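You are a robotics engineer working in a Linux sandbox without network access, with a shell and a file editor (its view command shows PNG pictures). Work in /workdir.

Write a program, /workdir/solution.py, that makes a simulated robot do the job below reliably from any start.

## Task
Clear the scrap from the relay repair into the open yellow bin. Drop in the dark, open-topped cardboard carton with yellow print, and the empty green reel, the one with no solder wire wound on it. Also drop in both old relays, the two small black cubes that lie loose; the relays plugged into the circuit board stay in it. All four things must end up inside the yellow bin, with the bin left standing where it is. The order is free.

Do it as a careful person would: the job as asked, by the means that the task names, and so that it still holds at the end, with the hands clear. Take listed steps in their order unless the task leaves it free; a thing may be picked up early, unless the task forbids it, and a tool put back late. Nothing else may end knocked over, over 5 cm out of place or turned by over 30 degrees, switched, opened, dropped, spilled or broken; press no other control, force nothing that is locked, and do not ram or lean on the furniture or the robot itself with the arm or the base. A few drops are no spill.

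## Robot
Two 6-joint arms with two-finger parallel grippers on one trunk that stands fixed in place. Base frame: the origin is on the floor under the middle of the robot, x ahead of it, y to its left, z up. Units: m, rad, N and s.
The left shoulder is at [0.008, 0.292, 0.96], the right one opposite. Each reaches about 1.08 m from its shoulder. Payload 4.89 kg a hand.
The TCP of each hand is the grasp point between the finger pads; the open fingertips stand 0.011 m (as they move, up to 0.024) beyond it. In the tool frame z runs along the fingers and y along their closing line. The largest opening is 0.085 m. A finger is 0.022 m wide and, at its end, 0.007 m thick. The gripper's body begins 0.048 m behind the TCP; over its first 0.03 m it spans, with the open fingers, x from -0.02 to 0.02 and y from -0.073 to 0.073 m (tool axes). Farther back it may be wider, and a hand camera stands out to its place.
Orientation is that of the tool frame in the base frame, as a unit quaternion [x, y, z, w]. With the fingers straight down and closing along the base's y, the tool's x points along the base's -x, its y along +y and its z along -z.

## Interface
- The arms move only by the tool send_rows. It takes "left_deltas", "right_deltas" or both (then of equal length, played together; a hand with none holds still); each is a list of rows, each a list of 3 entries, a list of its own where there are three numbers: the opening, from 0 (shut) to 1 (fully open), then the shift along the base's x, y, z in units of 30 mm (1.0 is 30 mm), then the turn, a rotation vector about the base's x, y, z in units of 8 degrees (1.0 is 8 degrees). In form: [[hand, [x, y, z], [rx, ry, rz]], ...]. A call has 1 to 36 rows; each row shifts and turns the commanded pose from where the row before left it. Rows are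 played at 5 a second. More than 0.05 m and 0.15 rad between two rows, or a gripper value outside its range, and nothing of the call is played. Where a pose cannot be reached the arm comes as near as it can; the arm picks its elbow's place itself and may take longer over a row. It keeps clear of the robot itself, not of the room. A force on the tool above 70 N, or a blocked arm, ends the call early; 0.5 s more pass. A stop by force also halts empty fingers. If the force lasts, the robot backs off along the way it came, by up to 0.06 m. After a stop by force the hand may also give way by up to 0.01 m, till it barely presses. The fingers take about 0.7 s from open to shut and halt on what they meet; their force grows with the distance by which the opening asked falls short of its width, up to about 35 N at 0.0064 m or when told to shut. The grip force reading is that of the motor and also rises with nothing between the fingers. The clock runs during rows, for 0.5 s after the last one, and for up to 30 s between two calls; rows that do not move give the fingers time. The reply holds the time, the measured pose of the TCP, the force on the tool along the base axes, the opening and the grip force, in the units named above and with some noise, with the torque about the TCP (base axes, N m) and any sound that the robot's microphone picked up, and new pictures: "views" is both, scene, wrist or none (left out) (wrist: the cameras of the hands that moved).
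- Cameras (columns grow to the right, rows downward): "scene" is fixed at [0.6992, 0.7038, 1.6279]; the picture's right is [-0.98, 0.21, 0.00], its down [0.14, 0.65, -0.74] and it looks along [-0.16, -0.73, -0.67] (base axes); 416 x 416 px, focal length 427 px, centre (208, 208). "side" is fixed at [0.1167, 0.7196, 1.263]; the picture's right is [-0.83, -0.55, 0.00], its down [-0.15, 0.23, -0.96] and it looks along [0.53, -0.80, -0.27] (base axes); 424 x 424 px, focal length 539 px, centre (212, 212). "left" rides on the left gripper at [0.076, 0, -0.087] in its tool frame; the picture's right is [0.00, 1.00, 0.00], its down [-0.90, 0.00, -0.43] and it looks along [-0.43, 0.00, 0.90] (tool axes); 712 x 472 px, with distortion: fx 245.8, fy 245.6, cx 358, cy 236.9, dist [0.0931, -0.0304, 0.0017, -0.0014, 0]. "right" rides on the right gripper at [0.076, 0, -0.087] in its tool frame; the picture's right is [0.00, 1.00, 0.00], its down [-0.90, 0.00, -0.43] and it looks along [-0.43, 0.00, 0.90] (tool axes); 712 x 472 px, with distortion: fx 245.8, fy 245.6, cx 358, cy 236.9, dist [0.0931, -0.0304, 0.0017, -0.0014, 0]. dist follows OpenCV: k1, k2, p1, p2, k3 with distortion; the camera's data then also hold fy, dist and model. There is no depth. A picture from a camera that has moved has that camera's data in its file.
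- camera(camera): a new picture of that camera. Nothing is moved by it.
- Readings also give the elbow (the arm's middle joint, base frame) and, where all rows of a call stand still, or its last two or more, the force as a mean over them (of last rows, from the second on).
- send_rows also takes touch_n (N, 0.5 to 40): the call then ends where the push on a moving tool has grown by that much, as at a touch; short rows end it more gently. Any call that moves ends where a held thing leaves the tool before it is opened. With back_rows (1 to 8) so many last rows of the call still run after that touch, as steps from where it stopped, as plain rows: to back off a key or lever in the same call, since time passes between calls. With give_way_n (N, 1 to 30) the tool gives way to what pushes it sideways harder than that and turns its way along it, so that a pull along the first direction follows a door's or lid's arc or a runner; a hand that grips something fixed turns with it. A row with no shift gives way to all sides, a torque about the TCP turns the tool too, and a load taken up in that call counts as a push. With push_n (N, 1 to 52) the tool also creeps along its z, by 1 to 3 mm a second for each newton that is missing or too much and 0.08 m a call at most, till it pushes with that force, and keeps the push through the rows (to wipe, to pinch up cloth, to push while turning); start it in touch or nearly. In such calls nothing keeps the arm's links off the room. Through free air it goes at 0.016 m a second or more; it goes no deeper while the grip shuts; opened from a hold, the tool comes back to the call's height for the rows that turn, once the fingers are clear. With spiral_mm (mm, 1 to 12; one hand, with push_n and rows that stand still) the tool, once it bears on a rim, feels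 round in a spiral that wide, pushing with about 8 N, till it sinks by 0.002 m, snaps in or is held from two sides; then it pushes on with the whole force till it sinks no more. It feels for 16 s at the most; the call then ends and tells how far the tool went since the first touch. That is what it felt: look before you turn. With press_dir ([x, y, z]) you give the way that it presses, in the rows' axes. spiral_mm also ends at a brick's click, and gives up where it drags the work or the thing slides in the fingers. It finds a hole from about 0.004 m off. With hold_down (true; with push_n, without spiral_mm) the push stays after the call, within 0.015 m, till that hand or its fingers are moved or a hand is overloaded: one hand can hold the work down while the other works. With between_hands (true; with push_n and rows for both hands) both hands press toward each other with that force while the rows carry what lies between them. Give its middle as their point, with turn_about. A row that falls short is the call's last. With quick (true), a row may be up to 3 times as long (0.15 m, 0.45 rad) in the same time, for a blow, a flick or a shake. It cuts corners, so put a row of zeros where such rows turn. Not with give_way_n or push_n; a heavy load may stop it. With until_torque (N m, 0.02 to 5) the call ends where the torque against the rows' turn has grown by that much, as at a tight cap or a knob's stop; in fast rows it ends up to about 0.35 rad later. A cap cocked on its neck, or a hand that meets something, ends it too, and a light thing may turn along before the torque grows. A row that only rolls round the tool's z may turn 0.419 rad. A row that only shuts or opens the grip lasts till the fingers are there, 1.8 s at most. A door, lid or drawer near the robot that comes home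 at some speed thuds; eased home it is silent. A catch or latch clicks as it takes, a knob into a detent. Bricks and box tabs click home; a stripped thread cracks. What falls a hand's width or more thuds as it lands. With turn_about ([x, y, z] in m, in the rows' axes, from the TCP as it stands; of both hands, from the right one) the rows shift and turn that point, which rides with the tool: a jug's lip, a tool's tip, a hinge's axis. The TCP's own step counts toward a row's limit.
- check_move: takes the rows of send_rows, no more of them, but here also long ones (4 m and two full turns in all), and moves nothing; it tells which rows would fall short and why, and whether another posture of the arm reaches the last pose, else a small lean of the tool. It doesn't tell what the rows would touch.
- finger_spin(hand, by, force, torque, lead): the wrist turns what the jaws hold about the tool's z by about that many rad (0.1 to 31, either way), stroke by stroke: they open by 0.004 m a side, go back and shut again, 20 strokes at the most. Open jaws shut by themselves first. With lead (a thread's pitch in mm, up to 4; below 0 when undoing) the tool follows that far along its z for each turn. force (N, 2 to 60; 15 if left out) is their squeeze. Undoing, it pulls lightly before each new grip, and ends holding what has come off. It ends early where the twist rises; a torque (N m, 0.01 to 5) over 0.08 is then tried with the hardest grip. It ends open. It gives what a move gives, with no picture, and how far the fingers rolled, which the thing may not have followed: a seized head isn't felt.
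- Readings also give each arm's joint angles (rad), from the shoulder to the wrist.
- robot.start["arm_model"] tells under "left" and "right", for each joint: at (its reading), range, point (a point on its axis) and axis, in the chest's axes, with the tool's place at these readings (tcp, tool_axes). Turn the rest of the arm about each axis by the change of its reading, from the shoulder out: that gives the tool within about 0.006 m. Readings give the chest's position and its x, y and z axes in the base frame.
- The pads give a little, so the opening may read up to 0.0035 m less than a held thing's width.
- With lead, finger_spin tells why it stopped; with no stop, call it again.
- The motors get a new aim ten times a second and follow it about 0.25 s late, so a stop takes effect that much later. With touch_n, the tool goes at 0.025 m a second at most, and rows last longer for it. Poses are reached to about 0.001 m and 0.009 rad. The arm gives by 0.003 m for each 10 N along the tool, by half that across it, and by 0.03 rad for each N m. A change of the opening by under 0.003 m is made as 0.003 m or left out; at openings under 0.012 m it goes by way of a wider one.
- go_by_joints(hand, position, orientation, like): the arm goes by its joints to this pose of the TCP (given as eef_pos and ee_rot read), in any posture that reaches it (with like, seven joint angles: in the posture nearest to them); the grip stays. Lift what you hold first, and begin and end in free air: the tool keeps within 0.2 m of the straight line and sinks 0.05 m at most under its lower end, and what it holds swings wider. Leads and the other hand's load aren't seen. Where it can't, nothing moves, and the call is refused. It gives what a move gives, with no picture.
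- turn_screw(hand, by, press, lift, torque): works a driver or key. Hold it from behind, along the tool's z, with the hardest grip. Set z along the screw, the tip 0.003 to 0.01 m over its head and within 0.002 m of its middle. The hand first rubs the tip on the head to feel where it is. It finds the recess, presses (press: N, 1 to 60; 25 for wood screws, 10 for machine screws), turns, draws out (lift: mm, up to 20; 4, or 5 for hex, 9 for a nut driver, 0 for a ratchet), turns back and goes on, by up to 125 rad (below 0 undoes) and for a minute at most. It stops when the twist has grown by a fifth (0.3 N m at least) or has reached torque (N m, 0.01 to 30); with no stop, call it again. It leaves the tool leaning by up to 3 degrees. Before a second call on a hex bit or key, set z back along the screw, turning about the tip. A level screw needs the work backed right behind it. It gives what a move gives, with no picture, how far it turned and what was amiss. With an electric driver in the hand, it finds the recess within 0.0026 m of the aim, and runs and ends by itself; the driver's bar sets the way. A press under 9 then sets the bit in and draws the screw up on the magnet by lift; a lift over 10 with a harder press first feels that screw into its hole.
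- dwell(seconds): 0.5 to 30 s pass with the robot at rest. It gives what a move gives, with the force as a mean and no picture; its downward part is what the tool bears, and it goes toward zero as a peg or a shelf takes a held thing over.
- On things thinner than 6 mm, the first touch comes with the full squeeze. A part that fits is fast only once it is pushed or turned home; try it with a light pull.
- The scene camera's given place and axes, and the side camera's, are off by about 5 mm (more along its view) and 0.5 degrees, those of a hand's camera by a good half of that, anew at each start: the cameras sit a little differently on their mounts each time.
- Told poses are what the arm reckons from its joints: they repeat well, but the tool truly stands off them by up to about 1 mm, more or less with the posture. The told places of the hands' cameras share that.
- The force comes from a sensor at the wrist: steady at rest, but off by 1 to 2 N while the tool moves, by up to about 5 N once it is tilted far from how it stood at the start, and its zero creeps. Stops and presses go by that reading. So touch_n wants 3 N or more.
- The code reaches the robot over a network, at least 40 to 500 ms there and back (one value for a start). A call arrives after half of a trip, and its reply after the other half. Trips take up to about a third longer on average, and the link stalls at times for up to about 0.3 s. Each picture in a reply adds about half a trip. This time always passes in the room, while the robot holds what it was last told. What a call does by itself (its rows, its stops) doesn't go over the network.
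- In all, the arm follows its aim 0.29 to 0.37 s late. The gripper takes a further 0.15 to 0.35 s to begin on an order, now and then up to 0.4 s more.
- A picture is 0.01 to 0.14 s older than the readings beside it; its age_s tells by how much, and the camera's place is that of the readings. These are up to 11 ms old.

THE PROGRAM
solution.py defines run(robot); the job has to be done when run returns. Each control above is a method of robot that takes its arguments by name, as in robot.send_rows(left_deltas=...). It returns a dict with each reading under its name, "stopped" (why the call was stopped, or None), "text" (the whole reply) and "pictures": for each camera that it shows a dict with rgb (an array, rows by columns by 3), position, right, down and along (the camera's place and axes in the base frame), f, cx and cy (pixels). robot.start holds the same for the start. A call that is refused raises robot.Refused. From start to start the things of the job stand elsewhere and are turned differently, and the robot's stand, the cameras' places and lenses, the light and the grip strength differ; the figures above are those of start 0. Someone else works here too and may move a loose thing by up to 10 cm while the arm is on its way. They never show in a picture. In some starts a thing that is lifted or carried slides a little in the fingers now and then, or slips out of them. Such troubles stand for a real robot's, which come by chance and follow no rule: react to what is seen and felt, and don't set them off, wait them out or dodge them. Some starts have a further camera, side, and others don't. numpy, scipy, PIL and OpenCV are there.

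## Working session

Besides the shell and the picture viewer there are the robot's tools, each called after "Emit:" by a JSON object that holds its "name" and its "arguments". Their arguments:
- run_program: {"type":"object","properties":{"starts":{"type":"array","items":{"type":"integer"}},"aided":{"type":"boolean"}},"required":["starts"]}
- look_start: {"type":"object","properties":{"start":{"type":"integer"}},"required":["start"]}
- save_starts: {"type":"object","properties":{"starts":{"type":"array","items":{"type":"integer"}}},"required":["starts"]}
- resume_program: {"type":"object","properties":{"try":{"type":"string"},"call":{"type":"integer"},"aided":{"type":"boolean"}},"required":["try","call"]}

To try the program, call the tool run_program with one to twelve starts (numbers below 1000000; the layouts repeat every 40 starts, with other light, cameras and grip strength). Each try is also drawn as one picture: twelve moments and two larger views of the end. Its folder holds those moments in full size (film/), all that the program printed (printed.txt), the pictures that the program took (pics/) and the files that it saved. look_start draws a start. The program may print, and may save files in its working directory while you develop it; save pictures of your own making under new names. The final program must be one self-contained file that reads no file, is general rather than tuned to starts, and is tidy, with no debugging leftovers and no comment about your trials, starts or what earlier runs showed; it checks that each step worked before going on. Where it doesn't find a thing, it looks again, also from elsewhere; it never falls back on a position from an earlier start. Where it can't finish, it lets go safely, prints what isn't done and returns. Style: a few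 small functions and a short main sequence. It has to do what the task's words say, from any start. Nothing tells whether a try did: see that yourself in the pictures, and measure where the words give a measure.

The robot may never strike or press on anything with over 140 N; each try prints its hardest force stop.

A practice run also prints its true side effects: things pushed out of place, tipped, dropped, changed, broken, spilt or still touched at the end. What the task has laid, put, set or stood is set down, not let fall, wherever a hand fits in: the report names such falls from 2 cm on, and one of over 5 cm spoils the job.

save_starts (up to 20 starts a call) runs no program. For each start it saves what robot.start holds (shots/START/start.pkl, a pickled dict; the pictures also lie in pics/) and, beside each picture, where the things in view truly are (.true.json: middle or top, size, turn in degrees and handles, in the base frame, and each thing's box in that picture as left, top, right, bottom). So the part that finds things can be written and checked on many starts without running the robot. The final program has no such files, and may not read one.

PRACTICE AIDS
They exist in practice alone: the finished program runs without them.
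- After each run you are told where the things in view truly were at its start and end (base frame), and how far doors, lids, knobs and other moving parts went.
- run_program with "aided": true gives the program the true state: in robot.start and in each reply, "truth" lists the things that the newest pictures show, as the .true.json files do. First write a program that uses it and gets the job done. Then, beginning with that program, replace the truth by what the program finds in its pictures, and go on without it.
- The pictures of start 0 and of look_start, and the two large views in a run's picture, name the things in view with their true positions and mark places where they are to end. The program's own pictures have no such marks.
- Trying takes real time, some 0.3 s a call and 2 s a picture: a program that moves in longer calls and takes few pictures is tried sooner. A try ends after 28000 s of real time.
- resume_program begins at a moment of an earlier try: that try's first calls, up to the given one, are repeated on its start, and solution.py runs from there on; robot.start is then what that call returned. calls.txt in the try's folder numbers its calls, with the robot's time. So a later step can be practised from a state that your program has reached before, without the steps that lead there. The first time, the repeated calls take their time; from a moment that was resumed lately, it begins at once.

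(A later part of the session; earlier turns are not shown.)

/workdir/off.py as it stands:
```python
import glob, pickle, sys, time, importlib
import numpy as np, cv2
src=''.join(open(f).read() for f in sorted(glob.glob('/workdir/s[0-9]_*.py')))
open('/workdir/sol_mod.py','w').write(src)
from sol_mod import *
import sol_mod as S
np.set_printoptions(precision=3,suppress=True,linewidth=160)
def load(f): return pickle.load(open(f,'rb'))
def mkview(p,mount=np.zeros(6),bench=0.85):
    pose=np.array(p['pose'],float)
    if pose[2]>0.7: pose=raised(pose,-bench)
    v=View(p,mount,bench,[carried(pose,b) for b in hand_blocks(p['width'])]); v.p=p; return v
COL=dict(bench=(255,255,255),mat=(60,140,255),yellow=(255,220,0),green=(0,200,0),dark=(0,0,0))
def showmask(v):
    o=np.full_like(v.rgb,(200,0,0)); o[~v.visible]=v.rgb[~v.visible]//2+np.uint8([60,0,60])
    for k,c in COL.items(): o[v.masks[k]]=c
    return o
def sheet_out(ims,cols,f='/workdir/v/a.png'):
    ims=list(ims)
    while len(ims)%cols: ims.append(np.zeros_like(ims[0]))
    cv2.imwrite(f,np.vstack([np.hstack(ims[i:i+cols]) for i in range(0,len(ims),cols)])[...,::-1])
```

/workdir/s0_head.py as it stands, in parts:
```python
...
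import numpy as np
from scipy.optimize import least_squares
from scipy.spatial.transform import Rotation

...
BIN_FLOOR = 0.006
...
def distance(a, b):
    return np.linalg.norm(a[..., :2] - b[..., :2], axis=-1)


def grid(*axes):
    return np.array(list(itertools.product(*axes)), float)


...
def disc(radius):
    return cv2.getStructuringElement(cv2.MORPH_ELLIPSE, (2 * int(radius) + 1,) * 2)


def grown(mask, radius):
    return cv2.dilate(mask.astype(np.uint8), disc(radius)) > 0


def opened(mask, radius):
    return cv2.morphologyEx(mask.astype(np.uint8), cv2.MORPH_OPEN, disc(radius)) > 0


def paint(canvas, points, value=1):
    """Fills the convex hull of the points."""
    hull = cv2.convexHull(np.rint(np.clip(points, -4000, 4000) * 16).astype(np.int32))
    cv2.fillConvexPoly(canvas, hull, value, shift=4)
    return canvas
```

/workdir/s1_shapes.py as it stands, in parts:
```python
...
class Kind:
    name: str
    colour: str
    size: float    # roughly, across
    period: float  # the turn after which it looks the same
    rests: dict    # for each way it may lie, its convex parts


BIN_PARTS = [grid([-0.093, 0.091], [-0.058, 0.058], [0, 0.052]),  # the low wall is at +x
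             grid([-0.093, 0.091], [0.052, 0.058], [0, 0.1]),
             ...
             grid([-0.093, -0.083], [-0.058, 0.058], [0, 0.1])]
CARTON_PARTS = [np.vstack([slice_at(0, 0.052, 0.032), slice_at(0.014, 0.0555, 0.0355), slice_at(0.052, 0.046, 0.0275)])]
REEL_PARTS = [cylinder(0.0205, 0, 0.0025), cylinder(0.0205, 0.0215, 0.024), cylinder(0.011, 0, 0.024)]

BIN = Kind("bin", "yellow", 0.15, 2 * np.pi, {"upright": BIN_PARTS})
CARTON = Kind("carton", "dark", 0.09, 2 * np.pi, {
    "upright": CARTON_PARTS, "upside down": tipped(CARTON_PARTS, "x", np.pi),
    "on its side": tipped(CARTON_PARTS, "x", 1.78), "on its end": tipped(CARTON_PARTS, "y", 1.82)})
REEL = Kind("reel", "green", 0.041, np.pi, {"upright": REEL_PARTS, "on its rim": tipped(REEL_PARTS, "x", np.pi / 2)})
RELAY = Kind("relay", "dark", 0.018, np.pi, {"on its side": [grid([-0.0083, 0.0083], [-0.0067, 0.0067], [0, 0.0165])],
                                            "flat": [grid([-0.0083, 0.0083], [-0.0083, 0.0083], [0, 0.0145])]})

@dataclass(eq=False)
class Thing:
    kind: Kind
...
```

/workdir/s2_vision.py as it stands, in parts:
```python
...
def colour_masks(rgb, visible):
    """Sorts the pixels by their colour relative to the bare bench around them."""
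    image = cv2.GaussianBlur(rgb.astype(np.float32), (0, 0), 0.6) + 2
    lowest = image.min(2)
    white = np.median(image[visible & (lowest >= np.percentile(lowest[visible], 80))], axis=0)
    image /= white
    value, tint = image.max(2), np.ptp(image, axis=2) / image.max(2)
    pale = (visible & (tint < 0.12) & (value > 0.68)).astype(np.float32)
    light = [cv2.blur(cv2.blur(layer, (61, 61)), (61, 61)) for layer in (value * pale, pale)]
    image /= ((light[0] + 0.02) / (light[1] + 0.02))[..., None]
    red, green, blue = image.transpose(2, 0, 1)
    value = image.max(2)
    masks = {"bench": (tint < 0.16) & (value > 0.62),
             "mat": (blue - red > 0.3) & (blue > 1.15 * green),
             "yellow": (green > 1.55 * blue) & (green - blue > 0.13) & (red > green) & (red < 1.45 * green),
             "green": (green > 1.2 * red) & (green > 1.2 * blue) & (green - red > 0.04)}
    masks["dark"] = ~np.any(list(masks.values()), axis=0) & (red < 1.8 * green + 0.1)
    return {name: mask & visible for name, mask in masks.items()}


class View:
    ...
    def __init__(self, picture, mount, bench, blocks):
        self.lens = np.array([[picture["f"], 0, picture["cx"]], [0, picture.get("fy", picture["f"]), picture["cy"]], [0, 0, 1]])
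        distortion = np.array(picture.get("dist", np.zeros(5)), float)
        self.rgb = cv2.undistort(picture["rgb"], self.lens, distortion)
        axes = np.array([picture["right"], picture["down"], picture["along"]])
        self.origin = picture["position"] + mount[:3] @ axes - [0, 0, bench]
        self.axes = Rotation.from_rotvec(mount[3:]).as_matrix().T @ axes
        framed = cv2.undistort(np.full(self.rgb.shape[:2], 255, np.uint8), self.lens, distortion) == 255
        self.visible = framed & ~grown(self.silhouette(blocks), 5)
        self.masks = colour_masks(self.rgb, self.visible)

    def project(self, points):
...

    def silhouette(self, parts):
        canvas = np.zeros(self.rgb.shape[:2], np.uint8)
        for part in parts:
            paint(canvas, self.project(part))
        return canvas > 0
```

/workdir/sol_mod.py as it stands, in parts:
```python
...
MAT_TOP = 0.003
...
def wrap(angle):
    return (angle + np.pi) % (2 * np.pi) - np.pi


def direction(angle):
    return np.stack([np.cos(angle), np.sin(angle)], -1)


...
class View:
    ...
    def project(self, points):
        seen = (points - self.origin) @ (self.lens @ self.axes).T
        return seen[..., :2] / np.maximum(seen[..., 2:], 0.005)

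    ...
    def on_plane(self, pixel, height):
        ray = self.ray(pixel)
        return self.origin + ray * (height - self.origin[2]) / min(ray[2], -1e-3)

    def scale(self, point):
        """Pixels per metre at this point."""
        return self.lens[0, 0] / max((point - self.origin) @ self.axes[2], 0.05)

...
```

View /workdir/v/a.png

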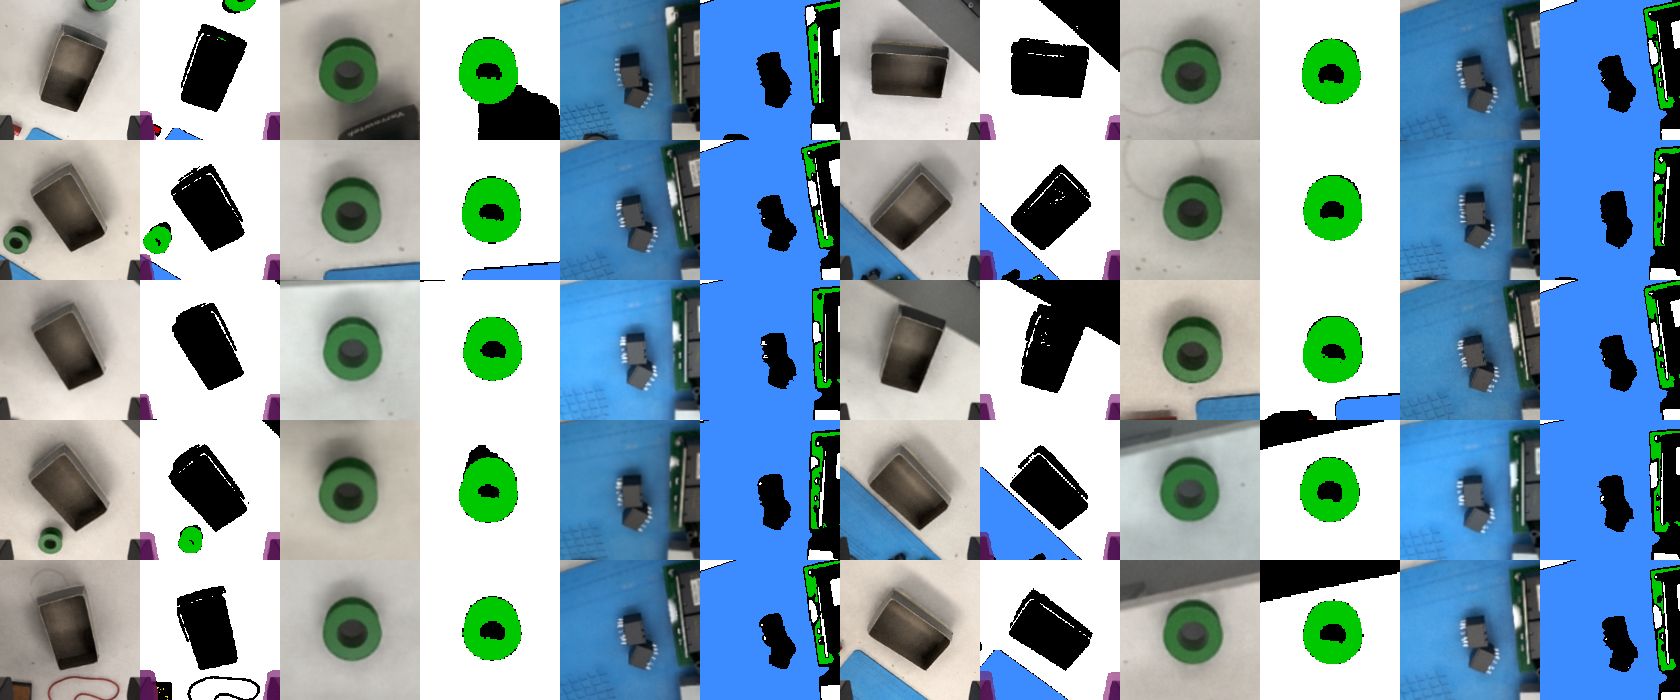

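```bash
cd /workdir && python - <<'E'
import re
s=open('s0_head.py').read()
s=s.replace("from scipy.optimize import least_squares\n","from scipy.ndimage import binary_fill_holes\nfrom scipy.optimize import least_squares, minimize\n")
s=s.replace('''def opened(mask, radius):
    return cv2.morphologyEx(mask.astype(np.uint8), cv2.MORPH_OPEN, disc(radius)) > 0
''','''def opened(mask, radius):
    return grown(~grown(~mask, radius), radius)


def closed(mask, radius):
    return ~opened(~mask, radius)
''')
open('s0_head.py','w').write(s)
s=open('s1_shapes.py').read()
a=s.index('BIN_PARTS = '); b=s.index('CARTON_PARTS = ')
s=s[:a]+'''BIN_PARTS = [grid([-0.093, 0.091], [-0.058, 0.058], [0, BIN_FLOOR]),
             grid([0.087, 0.091], [-0.058, 0.058], [0, 0.052]),  # the low wall is at +x
             grid([-0.093, -0.083], [-0.058, 0.058], [0, 0.1]),
             grid([-0.093, 0.091], [0.053, 0.058], [0, 0.1]),
             grid([-0.093, 0.091], [-0.058, -0.053], [0, 0.1])]
'''+s[b:]
open('s1_shapes.py','w').write(s)
E
cat > s4_find.py <<'E'


class Patch:
    """What one view shows around a point, brought to a standard size."""
    SIDE = 96

    def __init__(self, view, kind, point):
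        corners = view.project(point + grid(*[[-kind.span, kind.span]] * 2, [-0.5 * kind.size, 0.5 * kind.size]))
        self.view, self.corner, self.zoom = view, corners.min(0), self.SIDE / np.ptp(corners, axis=0)
        warp = np.c_[np.diag(self.zoom), -self.zoom * self.corner]
        visible, own, ground, yellow = (cv2.warpAffine(mask.view(np.uint8) * 255, warp, (self.SIDE,) * 2) > 127 for mask in (
            view.visible, view.masks[kind.colour], view.masks["bench"] | view.masks["mat"], view.masks["yellow"]))
        self.own = binary_fill_holes(closed(own, 1))
        self.other = visible & ~self.own & ~ground & ~yellow & (kind is not BIN)
        self.weight = visible * np.where(yellow & ~self.own, 0.4, 1)  # the bin may hide what lies behind it
        self.worth = self.weight.mean() ** 3 * (ground | yellow).mean() * view.scale(point)

    def overlap(self, parts):
        """The area where the parts' silhouette and the colour agree, and the area that either covers."""
        shape = np.zeros((self.SIDE,) * 2, np.uint8)
        for part in parts:
            paint(shape, (self.view.project(part) - self.corner) * self.zoom)
        near = cv2.dilate(shape, np.ones((13, 13))) > shape
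        return (self.own * shape).sum(), (self.weight * shape).sum() + (near & (self.own | self.other)).sum()


def agreement(things, patches):
    parts = [part for thing in things for part in thing.parts]
    both, either = np.sum([patch.overlap(parts) for patch in patches], axis=0)
    crowding = sum(max(0, 1 - distance(a.place, b.place) / a.kind.size) for a, b in itertools.combinations(things, 2))
    return both / (either + 20) - crowding


def fitted(things, patches, effort):
    """Shifts and turns the things till their silhouettes match the patches best."""
    steps = np.array([0.15 * things[0].kind.size] * 2 + [0.3])

    def moved(by):
        return [replace(thing, place=thing.place + step * steps) for thing, step in zip(things, by.reshape(-1, 3))]

    count = 3 * len(things)
    best = minimize(lambda by: -agreement(moved(by), patches), np.zeros(count), method="Nelder-Mead",
                    options={"initial_simplex": np.eye(count + 1, count, -1), "maxfev": effort * count, "xatol": 0.02})
    return [replace(thing, match=-best.fun) for thing in moved(best.x)]


def blobs(kind, view):
    """Where this view shows patches of about the kind's colour and size."""
    _, _, stats, centres = cv2.connectedComponentsWithStats(opened(view.masks[kind.colour], 2).view(np.uint8))
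    for area, centre in zip(stats[1:, cv2.CC_STAT_AREA], centres[1:]):
        point = view.on_plane(centre, kind.size / 3)
        if 0.3 < area / (kind.size * view.scale(point)) ** 2 < 5:
            yield point
E
```

```text
(no output)
```

```bash
cd /workdir && python - <<'E'
s=open('s1_shapes.py').read()
s=s.replace('''    size: float    # roughly, across
    period: float  # the turn after which it looks the same
    rests: dict    # for each way it may lie, its convex parts
''','''    count: int
    size: float  # roughly, across
    span: float  # how far around its middle it is examined
    rests: dict  # for each way it may lie, its convex parts
''')
s=s.replace('''Kind("bin", "yellow", 0.15, 2 * np.pi,''','''Kind("bin", "yellow", 1, 0.15, 0.13,''')
s=s.replace('''Kind("carton", "dark", 0.09, 2 * np.pi,''','''Kind("carton", "dark", 1, 0.08, 0.08,''')
s=s.replace('''Kind("reel", "green", 0.041, np.pi,''','''Kind("reel", "green", 1, 0.04, 0.038,''')
a=s.index('RELAY = Kind'); b=s.index('@dataclass(eq=False)\nclass Thing')
s=s[:a]+'''RELAY = Kind("relay", "dark", 2, 0.018, 0.032, {"upright": [grid([-0.0085, 0.0085], [-0.0085, 0.0085], [0, 0.016])]})


'''+s[b:]
open('s1_shapes.py','w').write(s)
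E
cat >> s4_find.py <<'E'


def identified(kind, point, views, ground):
    """The thing, or the pair of touching things, that best explains what the views show at this point."""
    def patches_at(middle):
        facing = [view for view in views if view.sees(middle)]
        return sorted((Patch(view, kind, middle) for view in facing), key=lambda patch: -patch.worth)[:4]

    patches = patches_at(point)
    yaws = np.arange(0, 2 * np.pi if kind is BIN else np.pi, np.pi / 4)
    guesses = [[Thing(kind, rest, np.r_[point[:2], yaw], ground)] for rest in kind.rests for yaw in yaws]
    if kind.count == 2:
        guesses += [[Thing(kind, "upright", np.r_[point[:2] + side * 0.6 * kind.size * direction(yaw), yaw], ground)
                     for side in (-1, 1)] for yaw in yaws]
    if not patches or max(agreement(guess, patches) for guess in guesses) < 0.3:
        return []
    guesses = sorted((fitted(guess, patches, 10) for guess in guesses), key=lambda guess: -guess[0].match)[:3]
    patches = patches_at(np.mean([thing.middle for thing in guesses[0]], axis=0)) or patches
    return max((fitted(guess, patches, 50) for guess in guesses), key=lambda guess: guess[0].match)


def candidates(kind, views, room):
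    """Everything in the views that resembles the kind, the best match first."""
    points = np.reshape([point for view in views for point in blobs(kind, view) if room.covers(point)], (-1, 3))
    found = []
    while len(points):
        near = distance(points[:, None], points) < 0.6 * kind.span
        near = near[near.sum(1).argmax()]
        point = np.median(points[near], axis=0)
        found += identified(kind, point, views, room.ground_at(point))
        points = points[~near]
    return sorted(found, key=lambda thing: -thing.match)
E
cat > s5_room.py <<'E'


# ---------------------------------------------------------------- the room over the bench

class Room:
    """A height map of the bench: space is free where some view has seen the bench or its mat through it."""
    CORNER, CELL, SHAPE = np.array([0.2, -0.8]), 0.0025, (640, 400)
    LEVELS = np.array([0.003, 0.01, 0.02, 0.03, 0.04, 0.05, 0.065, 0.08, 0.1, 0.13])

    def __init__(self):
        self.free = {colour: np.zeros((len(self.LEVELS) - 1, *self.SHAPE), bool) for colour in ("bench", "mat")}
        self.mat, self.things = np.zeros(self.SHAPE, bool), []

    def cell(self, points):
        return (points[..., :2] - self.CORNER) / self.CELL

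    def at(self, layer, points):
        cells = np.clip(np.rint(self.cell(points)).astype(int), 0, np.array(self.SHAPE[::-1]) - 1)
        return layer[cells[..., 1], cells[..., 0]]

    def covers(self, point):
        return 0.3 < point[0] < 1.05 and abs(point[1]) < 0.75

    def carve(self, view):
        for colour, layers in self.free.items():
            mask = (~grown(~closed(view.masks[colour], 1), 1)).view(np.uint8)
            for layer, level in zip(layers, self.LEVELS):
                plane = np.c_[np.eye(3)[:, :2] * self.CELL, [*self.CORNER, level] - view.origin]
                layer |= cv2.warpPerspective(mask, view.lens @ view.axes @ plane, self.SHAPE[::-1], flags=cv2.WARP_INVERSE_MAP) > 0
        outlines = cv2.findContours(closed(self.free["mat"][0], 4).view(np.uint8), cv2.RETR_EXTERNAL, cv2.CHAIN_APPROX_SIMPLE)[0]
        if outlines:
            self.mat = paint(np.zeros(self.SHAPE, np.uint8), max(outlines, key=cv2.contourArea)[:, 0]) > 0

    def heights(self):
        free = self.free["mat"] | (self.free["bench"] & grown(~self.mat, 2))
        free[0] = closed(free[0], 1) | (grown(self.mat, 3) & grown(~self.mat, 3) & closed(free[0], 3))
        taken = np.cumprod(~free, axis=0).sum(0)
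        return np.where(taken > 0, self.LEVELS[taken], MAT_TOP * self.mat).astype(np.float32)

    def ground_at(self, point):
        return MAT_TOP * self.at(self.mat, point)
E
python - <<'E'
s=open('/workdir/s2_vision.py').read()
s=s.replace('''    def silhouette(self, parts):''','''    def sees(self, point):
        column, row = self.project(point).astype(int)
        return 0 <= row < self.visible.shape[0] and 0 <= column < self.visible.shape[1] and self.visible[row, column]

    def silhouette(self, parts):''')
open('/workdir/s2_vision.py','w').write(s)
E
cat > t.py <<'E'
from off import *
cal=load('calib.pkl')
NAMES={'bin':'scrap parts bin','carton':'box of wood screws','reel':'empty reel','relay':'old relay'}
ims=[]
for d in sorted(glob.glob('runs/007*')):
    m,b=cal[d]
    ps=[load(f) for f in sorted(glob.glob(d+'/snap*survey*'))]
    vs=[mkview(p,m[int(p['cam']=='right')],b) for p in ps]
    truth=load(glob.glob(d+'/snap_017*')[0])['truth']
    room=Room(); t0=time.time()
    for v in vs: room.carve(v)
    H=room.heights(); print(d,'carve',round(time.time()-t0,1))
    ims.append(cv2.applyColorMap(np.uint8(np.sqrt(H/0.13)*255),cv2.COLORMAP_TURBO)[...,::-1].transpose(1,0,2)[::-1,::-1])
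    for k in (BIN,CARTON,REEL,RELAY):
        t0=time.time(); c=candidates(k,vs,room); tt=[t for t in truth if t['name']==NAMES[k.name]]
        out=[]
        for th in c[:k.count+2]:
            t=min(tt,key=lambda t:distance(np.array(t['centre']),th.place)); e=th.place[:2]-t['centre'][:2]
            out.append(f"{th.match:.2f} "+(f"OK {th.rest[:7]} {e*1000} {np.degrees(wrap(th.place[2]-np.radians(t['yaw']))):.0f}" if np.linalg.norm(e)<0.02 else f"({th.place[0]:.2f},{th.place[1]:.2f})"))
        print('  ',k.name,round(time.time()-t0,1),len(c),' | '.join(out))
sheet_out(ims[:6],2)
E
sed -i 's/precision=3/precision=1/' off.py; python t.py
```

```text
runs/007_start114 carve 0.2
   bin 0.3 1 0.91 OK upright [-0.8 -1.5] -90
   carton 2.1 14 0.93 OK upright [ 0.6 -0.3] -178 | 0.82 (1.01,0.43) | 0.80 (0.95,-0.76)
   reel 0.4 2 0.87 OK upright [0.2 0.2] 127 | 0.42 (0.99,0.18)
   relay 3.4 26 0.83 OK upright [0.7 1.4] -14 | 0.83 OK upright [-2.4 -1.6] -171 | 0.71 (0.86,-0.29) | 0.71 (0.86,-0.27)
runs/007_start41 carve 0.2
   bin 0.2 1 0.94 OK upright [-0.3  2.5] -91
   carton 2.9 18 0.87 (0.91,-0.77) | 0.85 OK upright [ 0.6 -2.3] -180 | 0.82 (1.05,0.25)
   reel 0.7 3 0.91 OK upright [ 0.4 -0.7] 100 | 0.58 (1.00,0.55) | 0.46 (0.90,0.18)
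   relay 7.5 56 0.82 OK upright [2.1 0.9] 65 | 0.82 OK upright [-1.3 -0.7] -158 | 0.71 (0.80,0.48) | 0.71 (0.79,0.50)
runs/007_start44 carve 0.3
   bin 0.3 1 0.92 OK upright [-2.9  0.3] -90
   carton 2.9 17 0.90 (0.91,-0.77) | 0.89 OK upright [-1.1 -0.9] 180 | 0.89 OK upright [-0.2 -1. ] 180
   reel 0.7 3 0.92 OK upright [-0.2  0.4] -112 | 0.55 (1.00,0.55) | 0.46 (0.89,0.18)
   relay 7.5 55 0.83 OK upright [1.2 1.8] -27 | 0.83 OK upright [-2.1 -0.8] -167 | 0.70 (1.02,-0.03) | 0.70 (1.03,-0.01)
runs/007_start46 carve 0.2
   bin 0.3 1 0.95 OK upright [-3.8  1.2] -90
   carton 2.4 13 0.93 OK upright [-0.  1.] 1 | 0.80 (0.98,-0.58) | 0.78 (0.90,0.14)
   reel 0.4 2 0.93 OK upright [-1.4  0.5] 115 | 0.40 (0.99,0.28)
   relay 2.4 18 0.79 OK upright [-3.6 -0.4] -77 | 0.79 OK upright [0.4 2.9] 157 | 0.78 (0.89,0.58) | 0.78 (0.89,0.59)
runs/007_start49 carve 0.2
   bin 0.2 1 0.95 OK upright [0.3 1.7] -90
   carton 3.0 17 0.91 OK upright [-1.2 -0.9] -179 | 0.75 (0.91,0.53) | 0.73 (1.05,0.40)
   reel 0.6 3 0.91 OK upright [-0.3  0.9] 131 | 0.59 (1.00,0.65) | 0.45 (0.89,0.28)
   relay 5.6 42 0.83 OK upright [1.6 3. ] -18 | 0.83 OK upright [-2.   0.4] 178 | 0.74 (0.80,0.58) | 0.74 (0.79,0.60)
runs/007_start56 carve 0.2
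   bin 0.3 1 0.92 OK upright [ 0.3 -1.1] -91
   carton 3.1 19 0.88 (0.91,-0.77) | 0.86 (0.89,0.67) | 0.80 (1.04,0.25)
   reel 0.7 3 0.91 OK upright [0.1 0.2] -123 | 0.60 (1.00,0.55) | 0.46 (0.89,0.18)
   relay 7.5 55 0.82 OK upright [-2.4 -0.6] -87 | 0.82 OK upright [1.  0.8] 159 | 0.71 (0.79,0.48) | 0.71 (0.79,0.50)
runs/007_start62 carve 0.2
   bin 0.3 1 0.91 OK upright [-1.1  0.1] -89
   carton 2.4 12 0.91 OK upright [ 1.1 -2.9] 180 | 0.78 (0.90,0.14) | 0.77 (0.90,0.13)
   reel 0.4 2 0.90 OK upright [-0.6 -1.1] 33 | 0.39 (0.99,0.28)
   relay 5.2 40 0.79 OK upright [-2.3 -2.4] -75 | 0.79 OK upright [1.4 0.8] 162 | 0.77 (0.89,0.58) | 0.77 (0.89,0.59)
runs/007_start73 carve 0.2
   bin 0.3 1 0.92 OK upright [-0.6 -0.4] -90
   carton 2.4 14 0.94 (0.93,0.75) | 0.90 OK upright [-1.   0.3] -178 | 0.74 (0.96,0.53)
   reel 0.4 2 0.83 OK upright [0.2 0.3] 100 | 0.42 (0.94,0.28)
   relay 4.0 32 0.80 OK upright [-3.5 -0.6] -79 | 0.80 OK upright [0.3 1.5] 164 | 0.74 (0.84,0.58) | 0.74 (0.83,0.60)
runs/007_start78 carve 0.2
   bin 0.3 1 0.92 OK upright [ 0.2 -0.1] -90
   carton 3.2 20 0.95 OK upright [-0.9 -2.3] 179 | 0.80 (0.87,0.66) | 0.77 (0.91,0.43)
   reel 0.7 3 0.91 OK upright [-0.7 -1.2] -20 | 0.59 (1.00,0.55) | 0.47 (0.90,0.17)
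   relay 8.0 64 0.81 OK upright [-1.8 -1.4] -69 | 0.81 OK upright [ 1.4 -0.2] 160 | 0.70 (0.77,-0.57) | 0.70 (0.79,-0.57)
runs/007_start99 carve 0.1
   bin 0.3 1 0.90 OK upright [0.7 2.1] -90
   carton 2.6 17 0.92 (0.87,0.71) | 0.89 OK upright [-0.3 -1.2] -179 | 0.75 (0.91,0.48)
   reel 0.6 3 0.75 OK upright [ 1.5 -0.1] 115 | 0.57 (1.00,0.60) | 0.44 (0.89,0.23)
   relay 8.2 61 0.79 OK upright [-1.7  1. ] -96 | 0.79 OK upright [1.9 2.1] 163 | 0.74 (0.77,0.74) | 0.74 (0.77,0.76)
```

View /workdir/v/a.png

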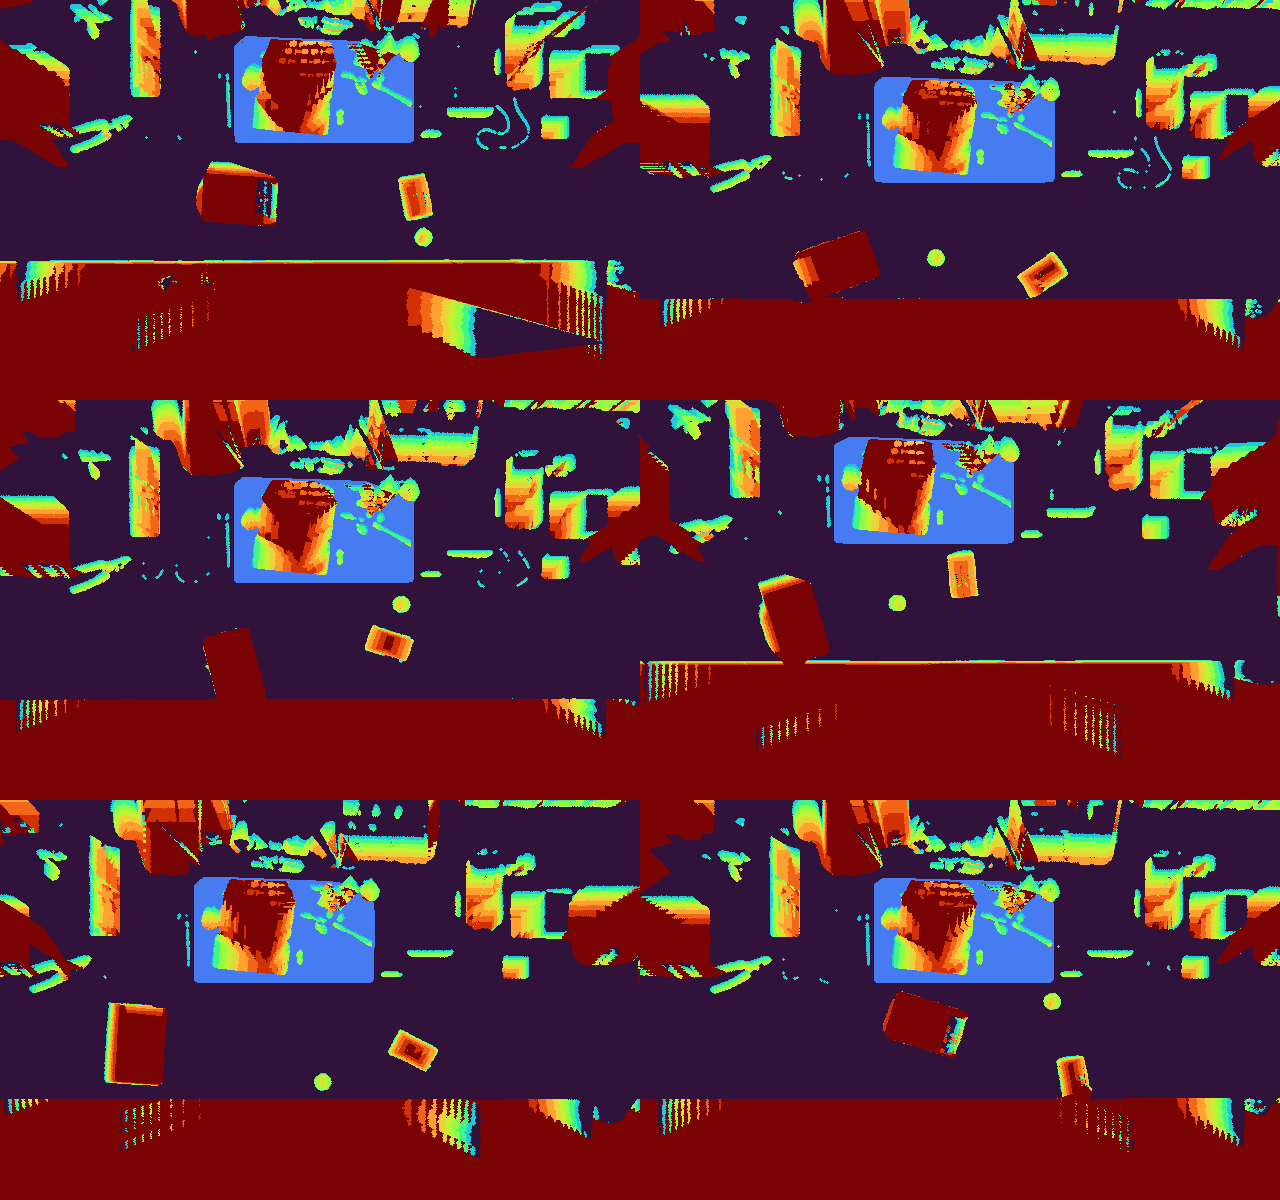

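```bash
cd /workdir && cat > t.py <<'E'
from off import *
cal=load('calib.pkl')
NAMES={'bin':'scrap parts bin','carton':'box of wood screws','reel':'empty reel','relay':'old relay'}
ims=[]
for d in ['runs/007_start56','runs/007_start46','runs/007_start73']:
    m,b=cal[d]
    ps=[load(f) for f in sorted(glob.glob(d+'/snap*survey*'))]
    vs=[mkview(p,m[int(p['cam']=='right')],b) for p in ps]
    room=Room()
    for v in vs: room.carve(v)
    for k,n in ((CARTON,5),(REEL,3),(RELAY,10)):
        c=candidates(k,vs,room); last=None;cnt=0
        for th in c:
            if th.match==last: continue
            last=th.match; cnt+=1
            if cnt>n: break
            pa=sorted((Patch(v,k,th.middle) for v in vs if v.sees(th.middle)),key=lambda p:-p.worth)[:4]
            row=[]
            for p in pa:
                im=cv2.warpAffine(p.view.rgb,np.c_[np.diag(p.zoom),-p.zoom*p.corner],(96,96))
                sh=np.zeros((96,96),np.uint8)
                for t in c:
                    if t.match==th.match:
                        for part in t.parts: paint(sh,(p.view.project(part)-p.corner)*p.zoom)
                im[grown(sh,1)&(sh==0)]=(255,0,255); row.append(im)
            while len(row)<4: row.append(np.zeros((96,96,3),np.uint8))
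            im=np.hstack(row); cv2.putText(im,f'{th.match:.2f} {th.place[0]:.2f} {th.place[1]:.2f} {th.rest}',(2,10),0,0.4,(255,0,0),1); ims.append(im)
sheet_out(ims,4)
E
python t.py
```

```text
(no output)
```

View /workdir/v/a.png

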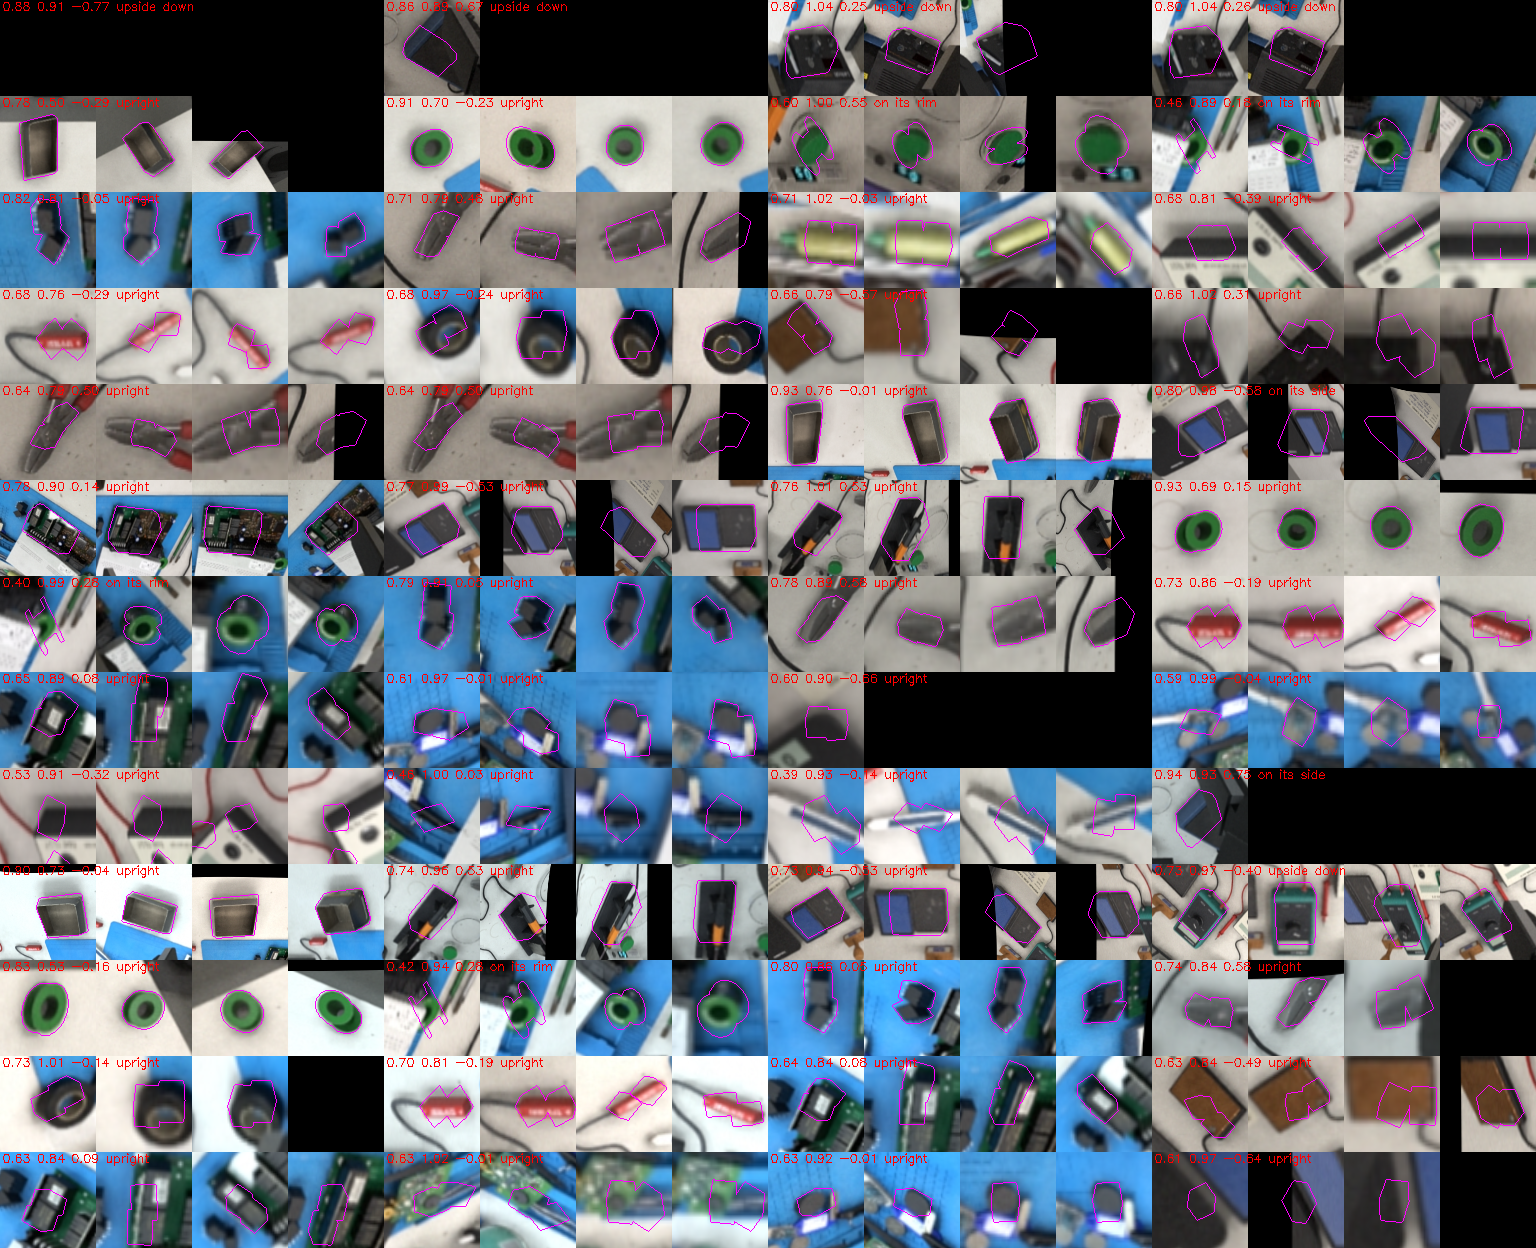

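```bash
cd /workdir && python - <<'E'
s=open('s2_vision.py').read()
s=s.replace('''    masks["dark"] = ~np.any(list(masks.values()), axis=0) & (red < 1.8 * green + 0.1)
    return {name: mask & visible for name, mask in masks.items()}''','''    masks["dark"] = ~np.any(list(masks.values()), axis=0) & (red < 1.8 * green + 0.1)
    global IMG; IMG = image
    return {name: mask & visible for name, mask in masks.items()}''')
s=s.replace('''        self.masks = colour_masks(self.rgb, self.visible)
''','''        self.masks = colour_masks(self.rgb, self.visible); self.img = IMG
''')
open('s2_vision.py','w').write(s)
E
cat > t.py <<'E'
from off import *
cal=load('calib.pkl')
for d in sorted(glob.glob('runs/007*')):
    m,b=cal[d]
    ps=[load(f) for f in sorted(glob.glob(d+'/snap*survey*'))]
    vs=[mkview(p,m[int(p['cam']=='right')],b) for p in ps]
    truth=load(glob.glob(d+'/snap_017*')[0])['truth']
    A=np.array(min([t for t in truth if t['name']=='old relay'],key=lambda t:t['centre'][0])['centre'])-[0,0,b]
    close=[mkview(p,m[0],b) for p in map(load,sorted(glob.glob(d+'/snap*relay*')))]
    out=[]
    for name,pt,vv in (('relay',A,vs),('close',A,close),('plier',A+[-0.015,0.535,-0.004],vs)):
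        th=Thing(RELAY,'upright',np.r_[pt[:2],0],0.003)
        r=[]
        for v in vv:
            if v.sees(pt):
                s=v.silhouette([(th.parts[0]-th.middle)*0.7+th.middle])&v.masks['dark']
                if s.sum()>10: r.append(int(100*np.percentile(v.img[s].max(1),70)))
        out.append(f'{name} {r}')
    print(d[-8:],*out)
E
python t.py
```

```text
start114 relay [27, 29, 37, 26, 27, 33] close [38, 37, 34] plier [58, 57, 58, 56]
_start41 relay [26, 27, 29, 42, 40, 25, 26, 27, 36, 38] close [40, 43, 42] plier [59, 56, 56, 56]
_start44 relay [26, 27, 29, 41, 42, 25, 26, 26, 36, 37] close [41, 43, 43] plier [59, 57, 57, 55]
_start46 relay [27, 28, 32, 31, 33, 37] close [38, 42, 39] plier [56, 55, 58, 58]
_start49 relay [25, 25, 27, 35, 37, 29, 29, 35, 48, 43] close [39, 44, 42] plier [58, 56]
_start56 relay [27, 27, 31, 42, 42, 26, 26, 27, 37, 37] close [41, 44, 43] plier [58, 59, 58, 56]
_start62 relay [24, 27, 30, 29, 32, 36] close [37, 41, 38] plier [56, 53, 58]
_start73 relay [24, 25, 28, 34, 36, 31, 35, 41] close [40, 46, 44] plier [58, 53, 56]
_start78 relay [27, 27, 29, 42, 41, 24, 27, 26, 36, 37] close [40, 44, 41] plier [58, 55, 58, 57]
_start99 relay [24, 25, 30, 39, 40, 26, 27, 29, 42] close [42, 46, 45] plier [59, 58, 58]
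```

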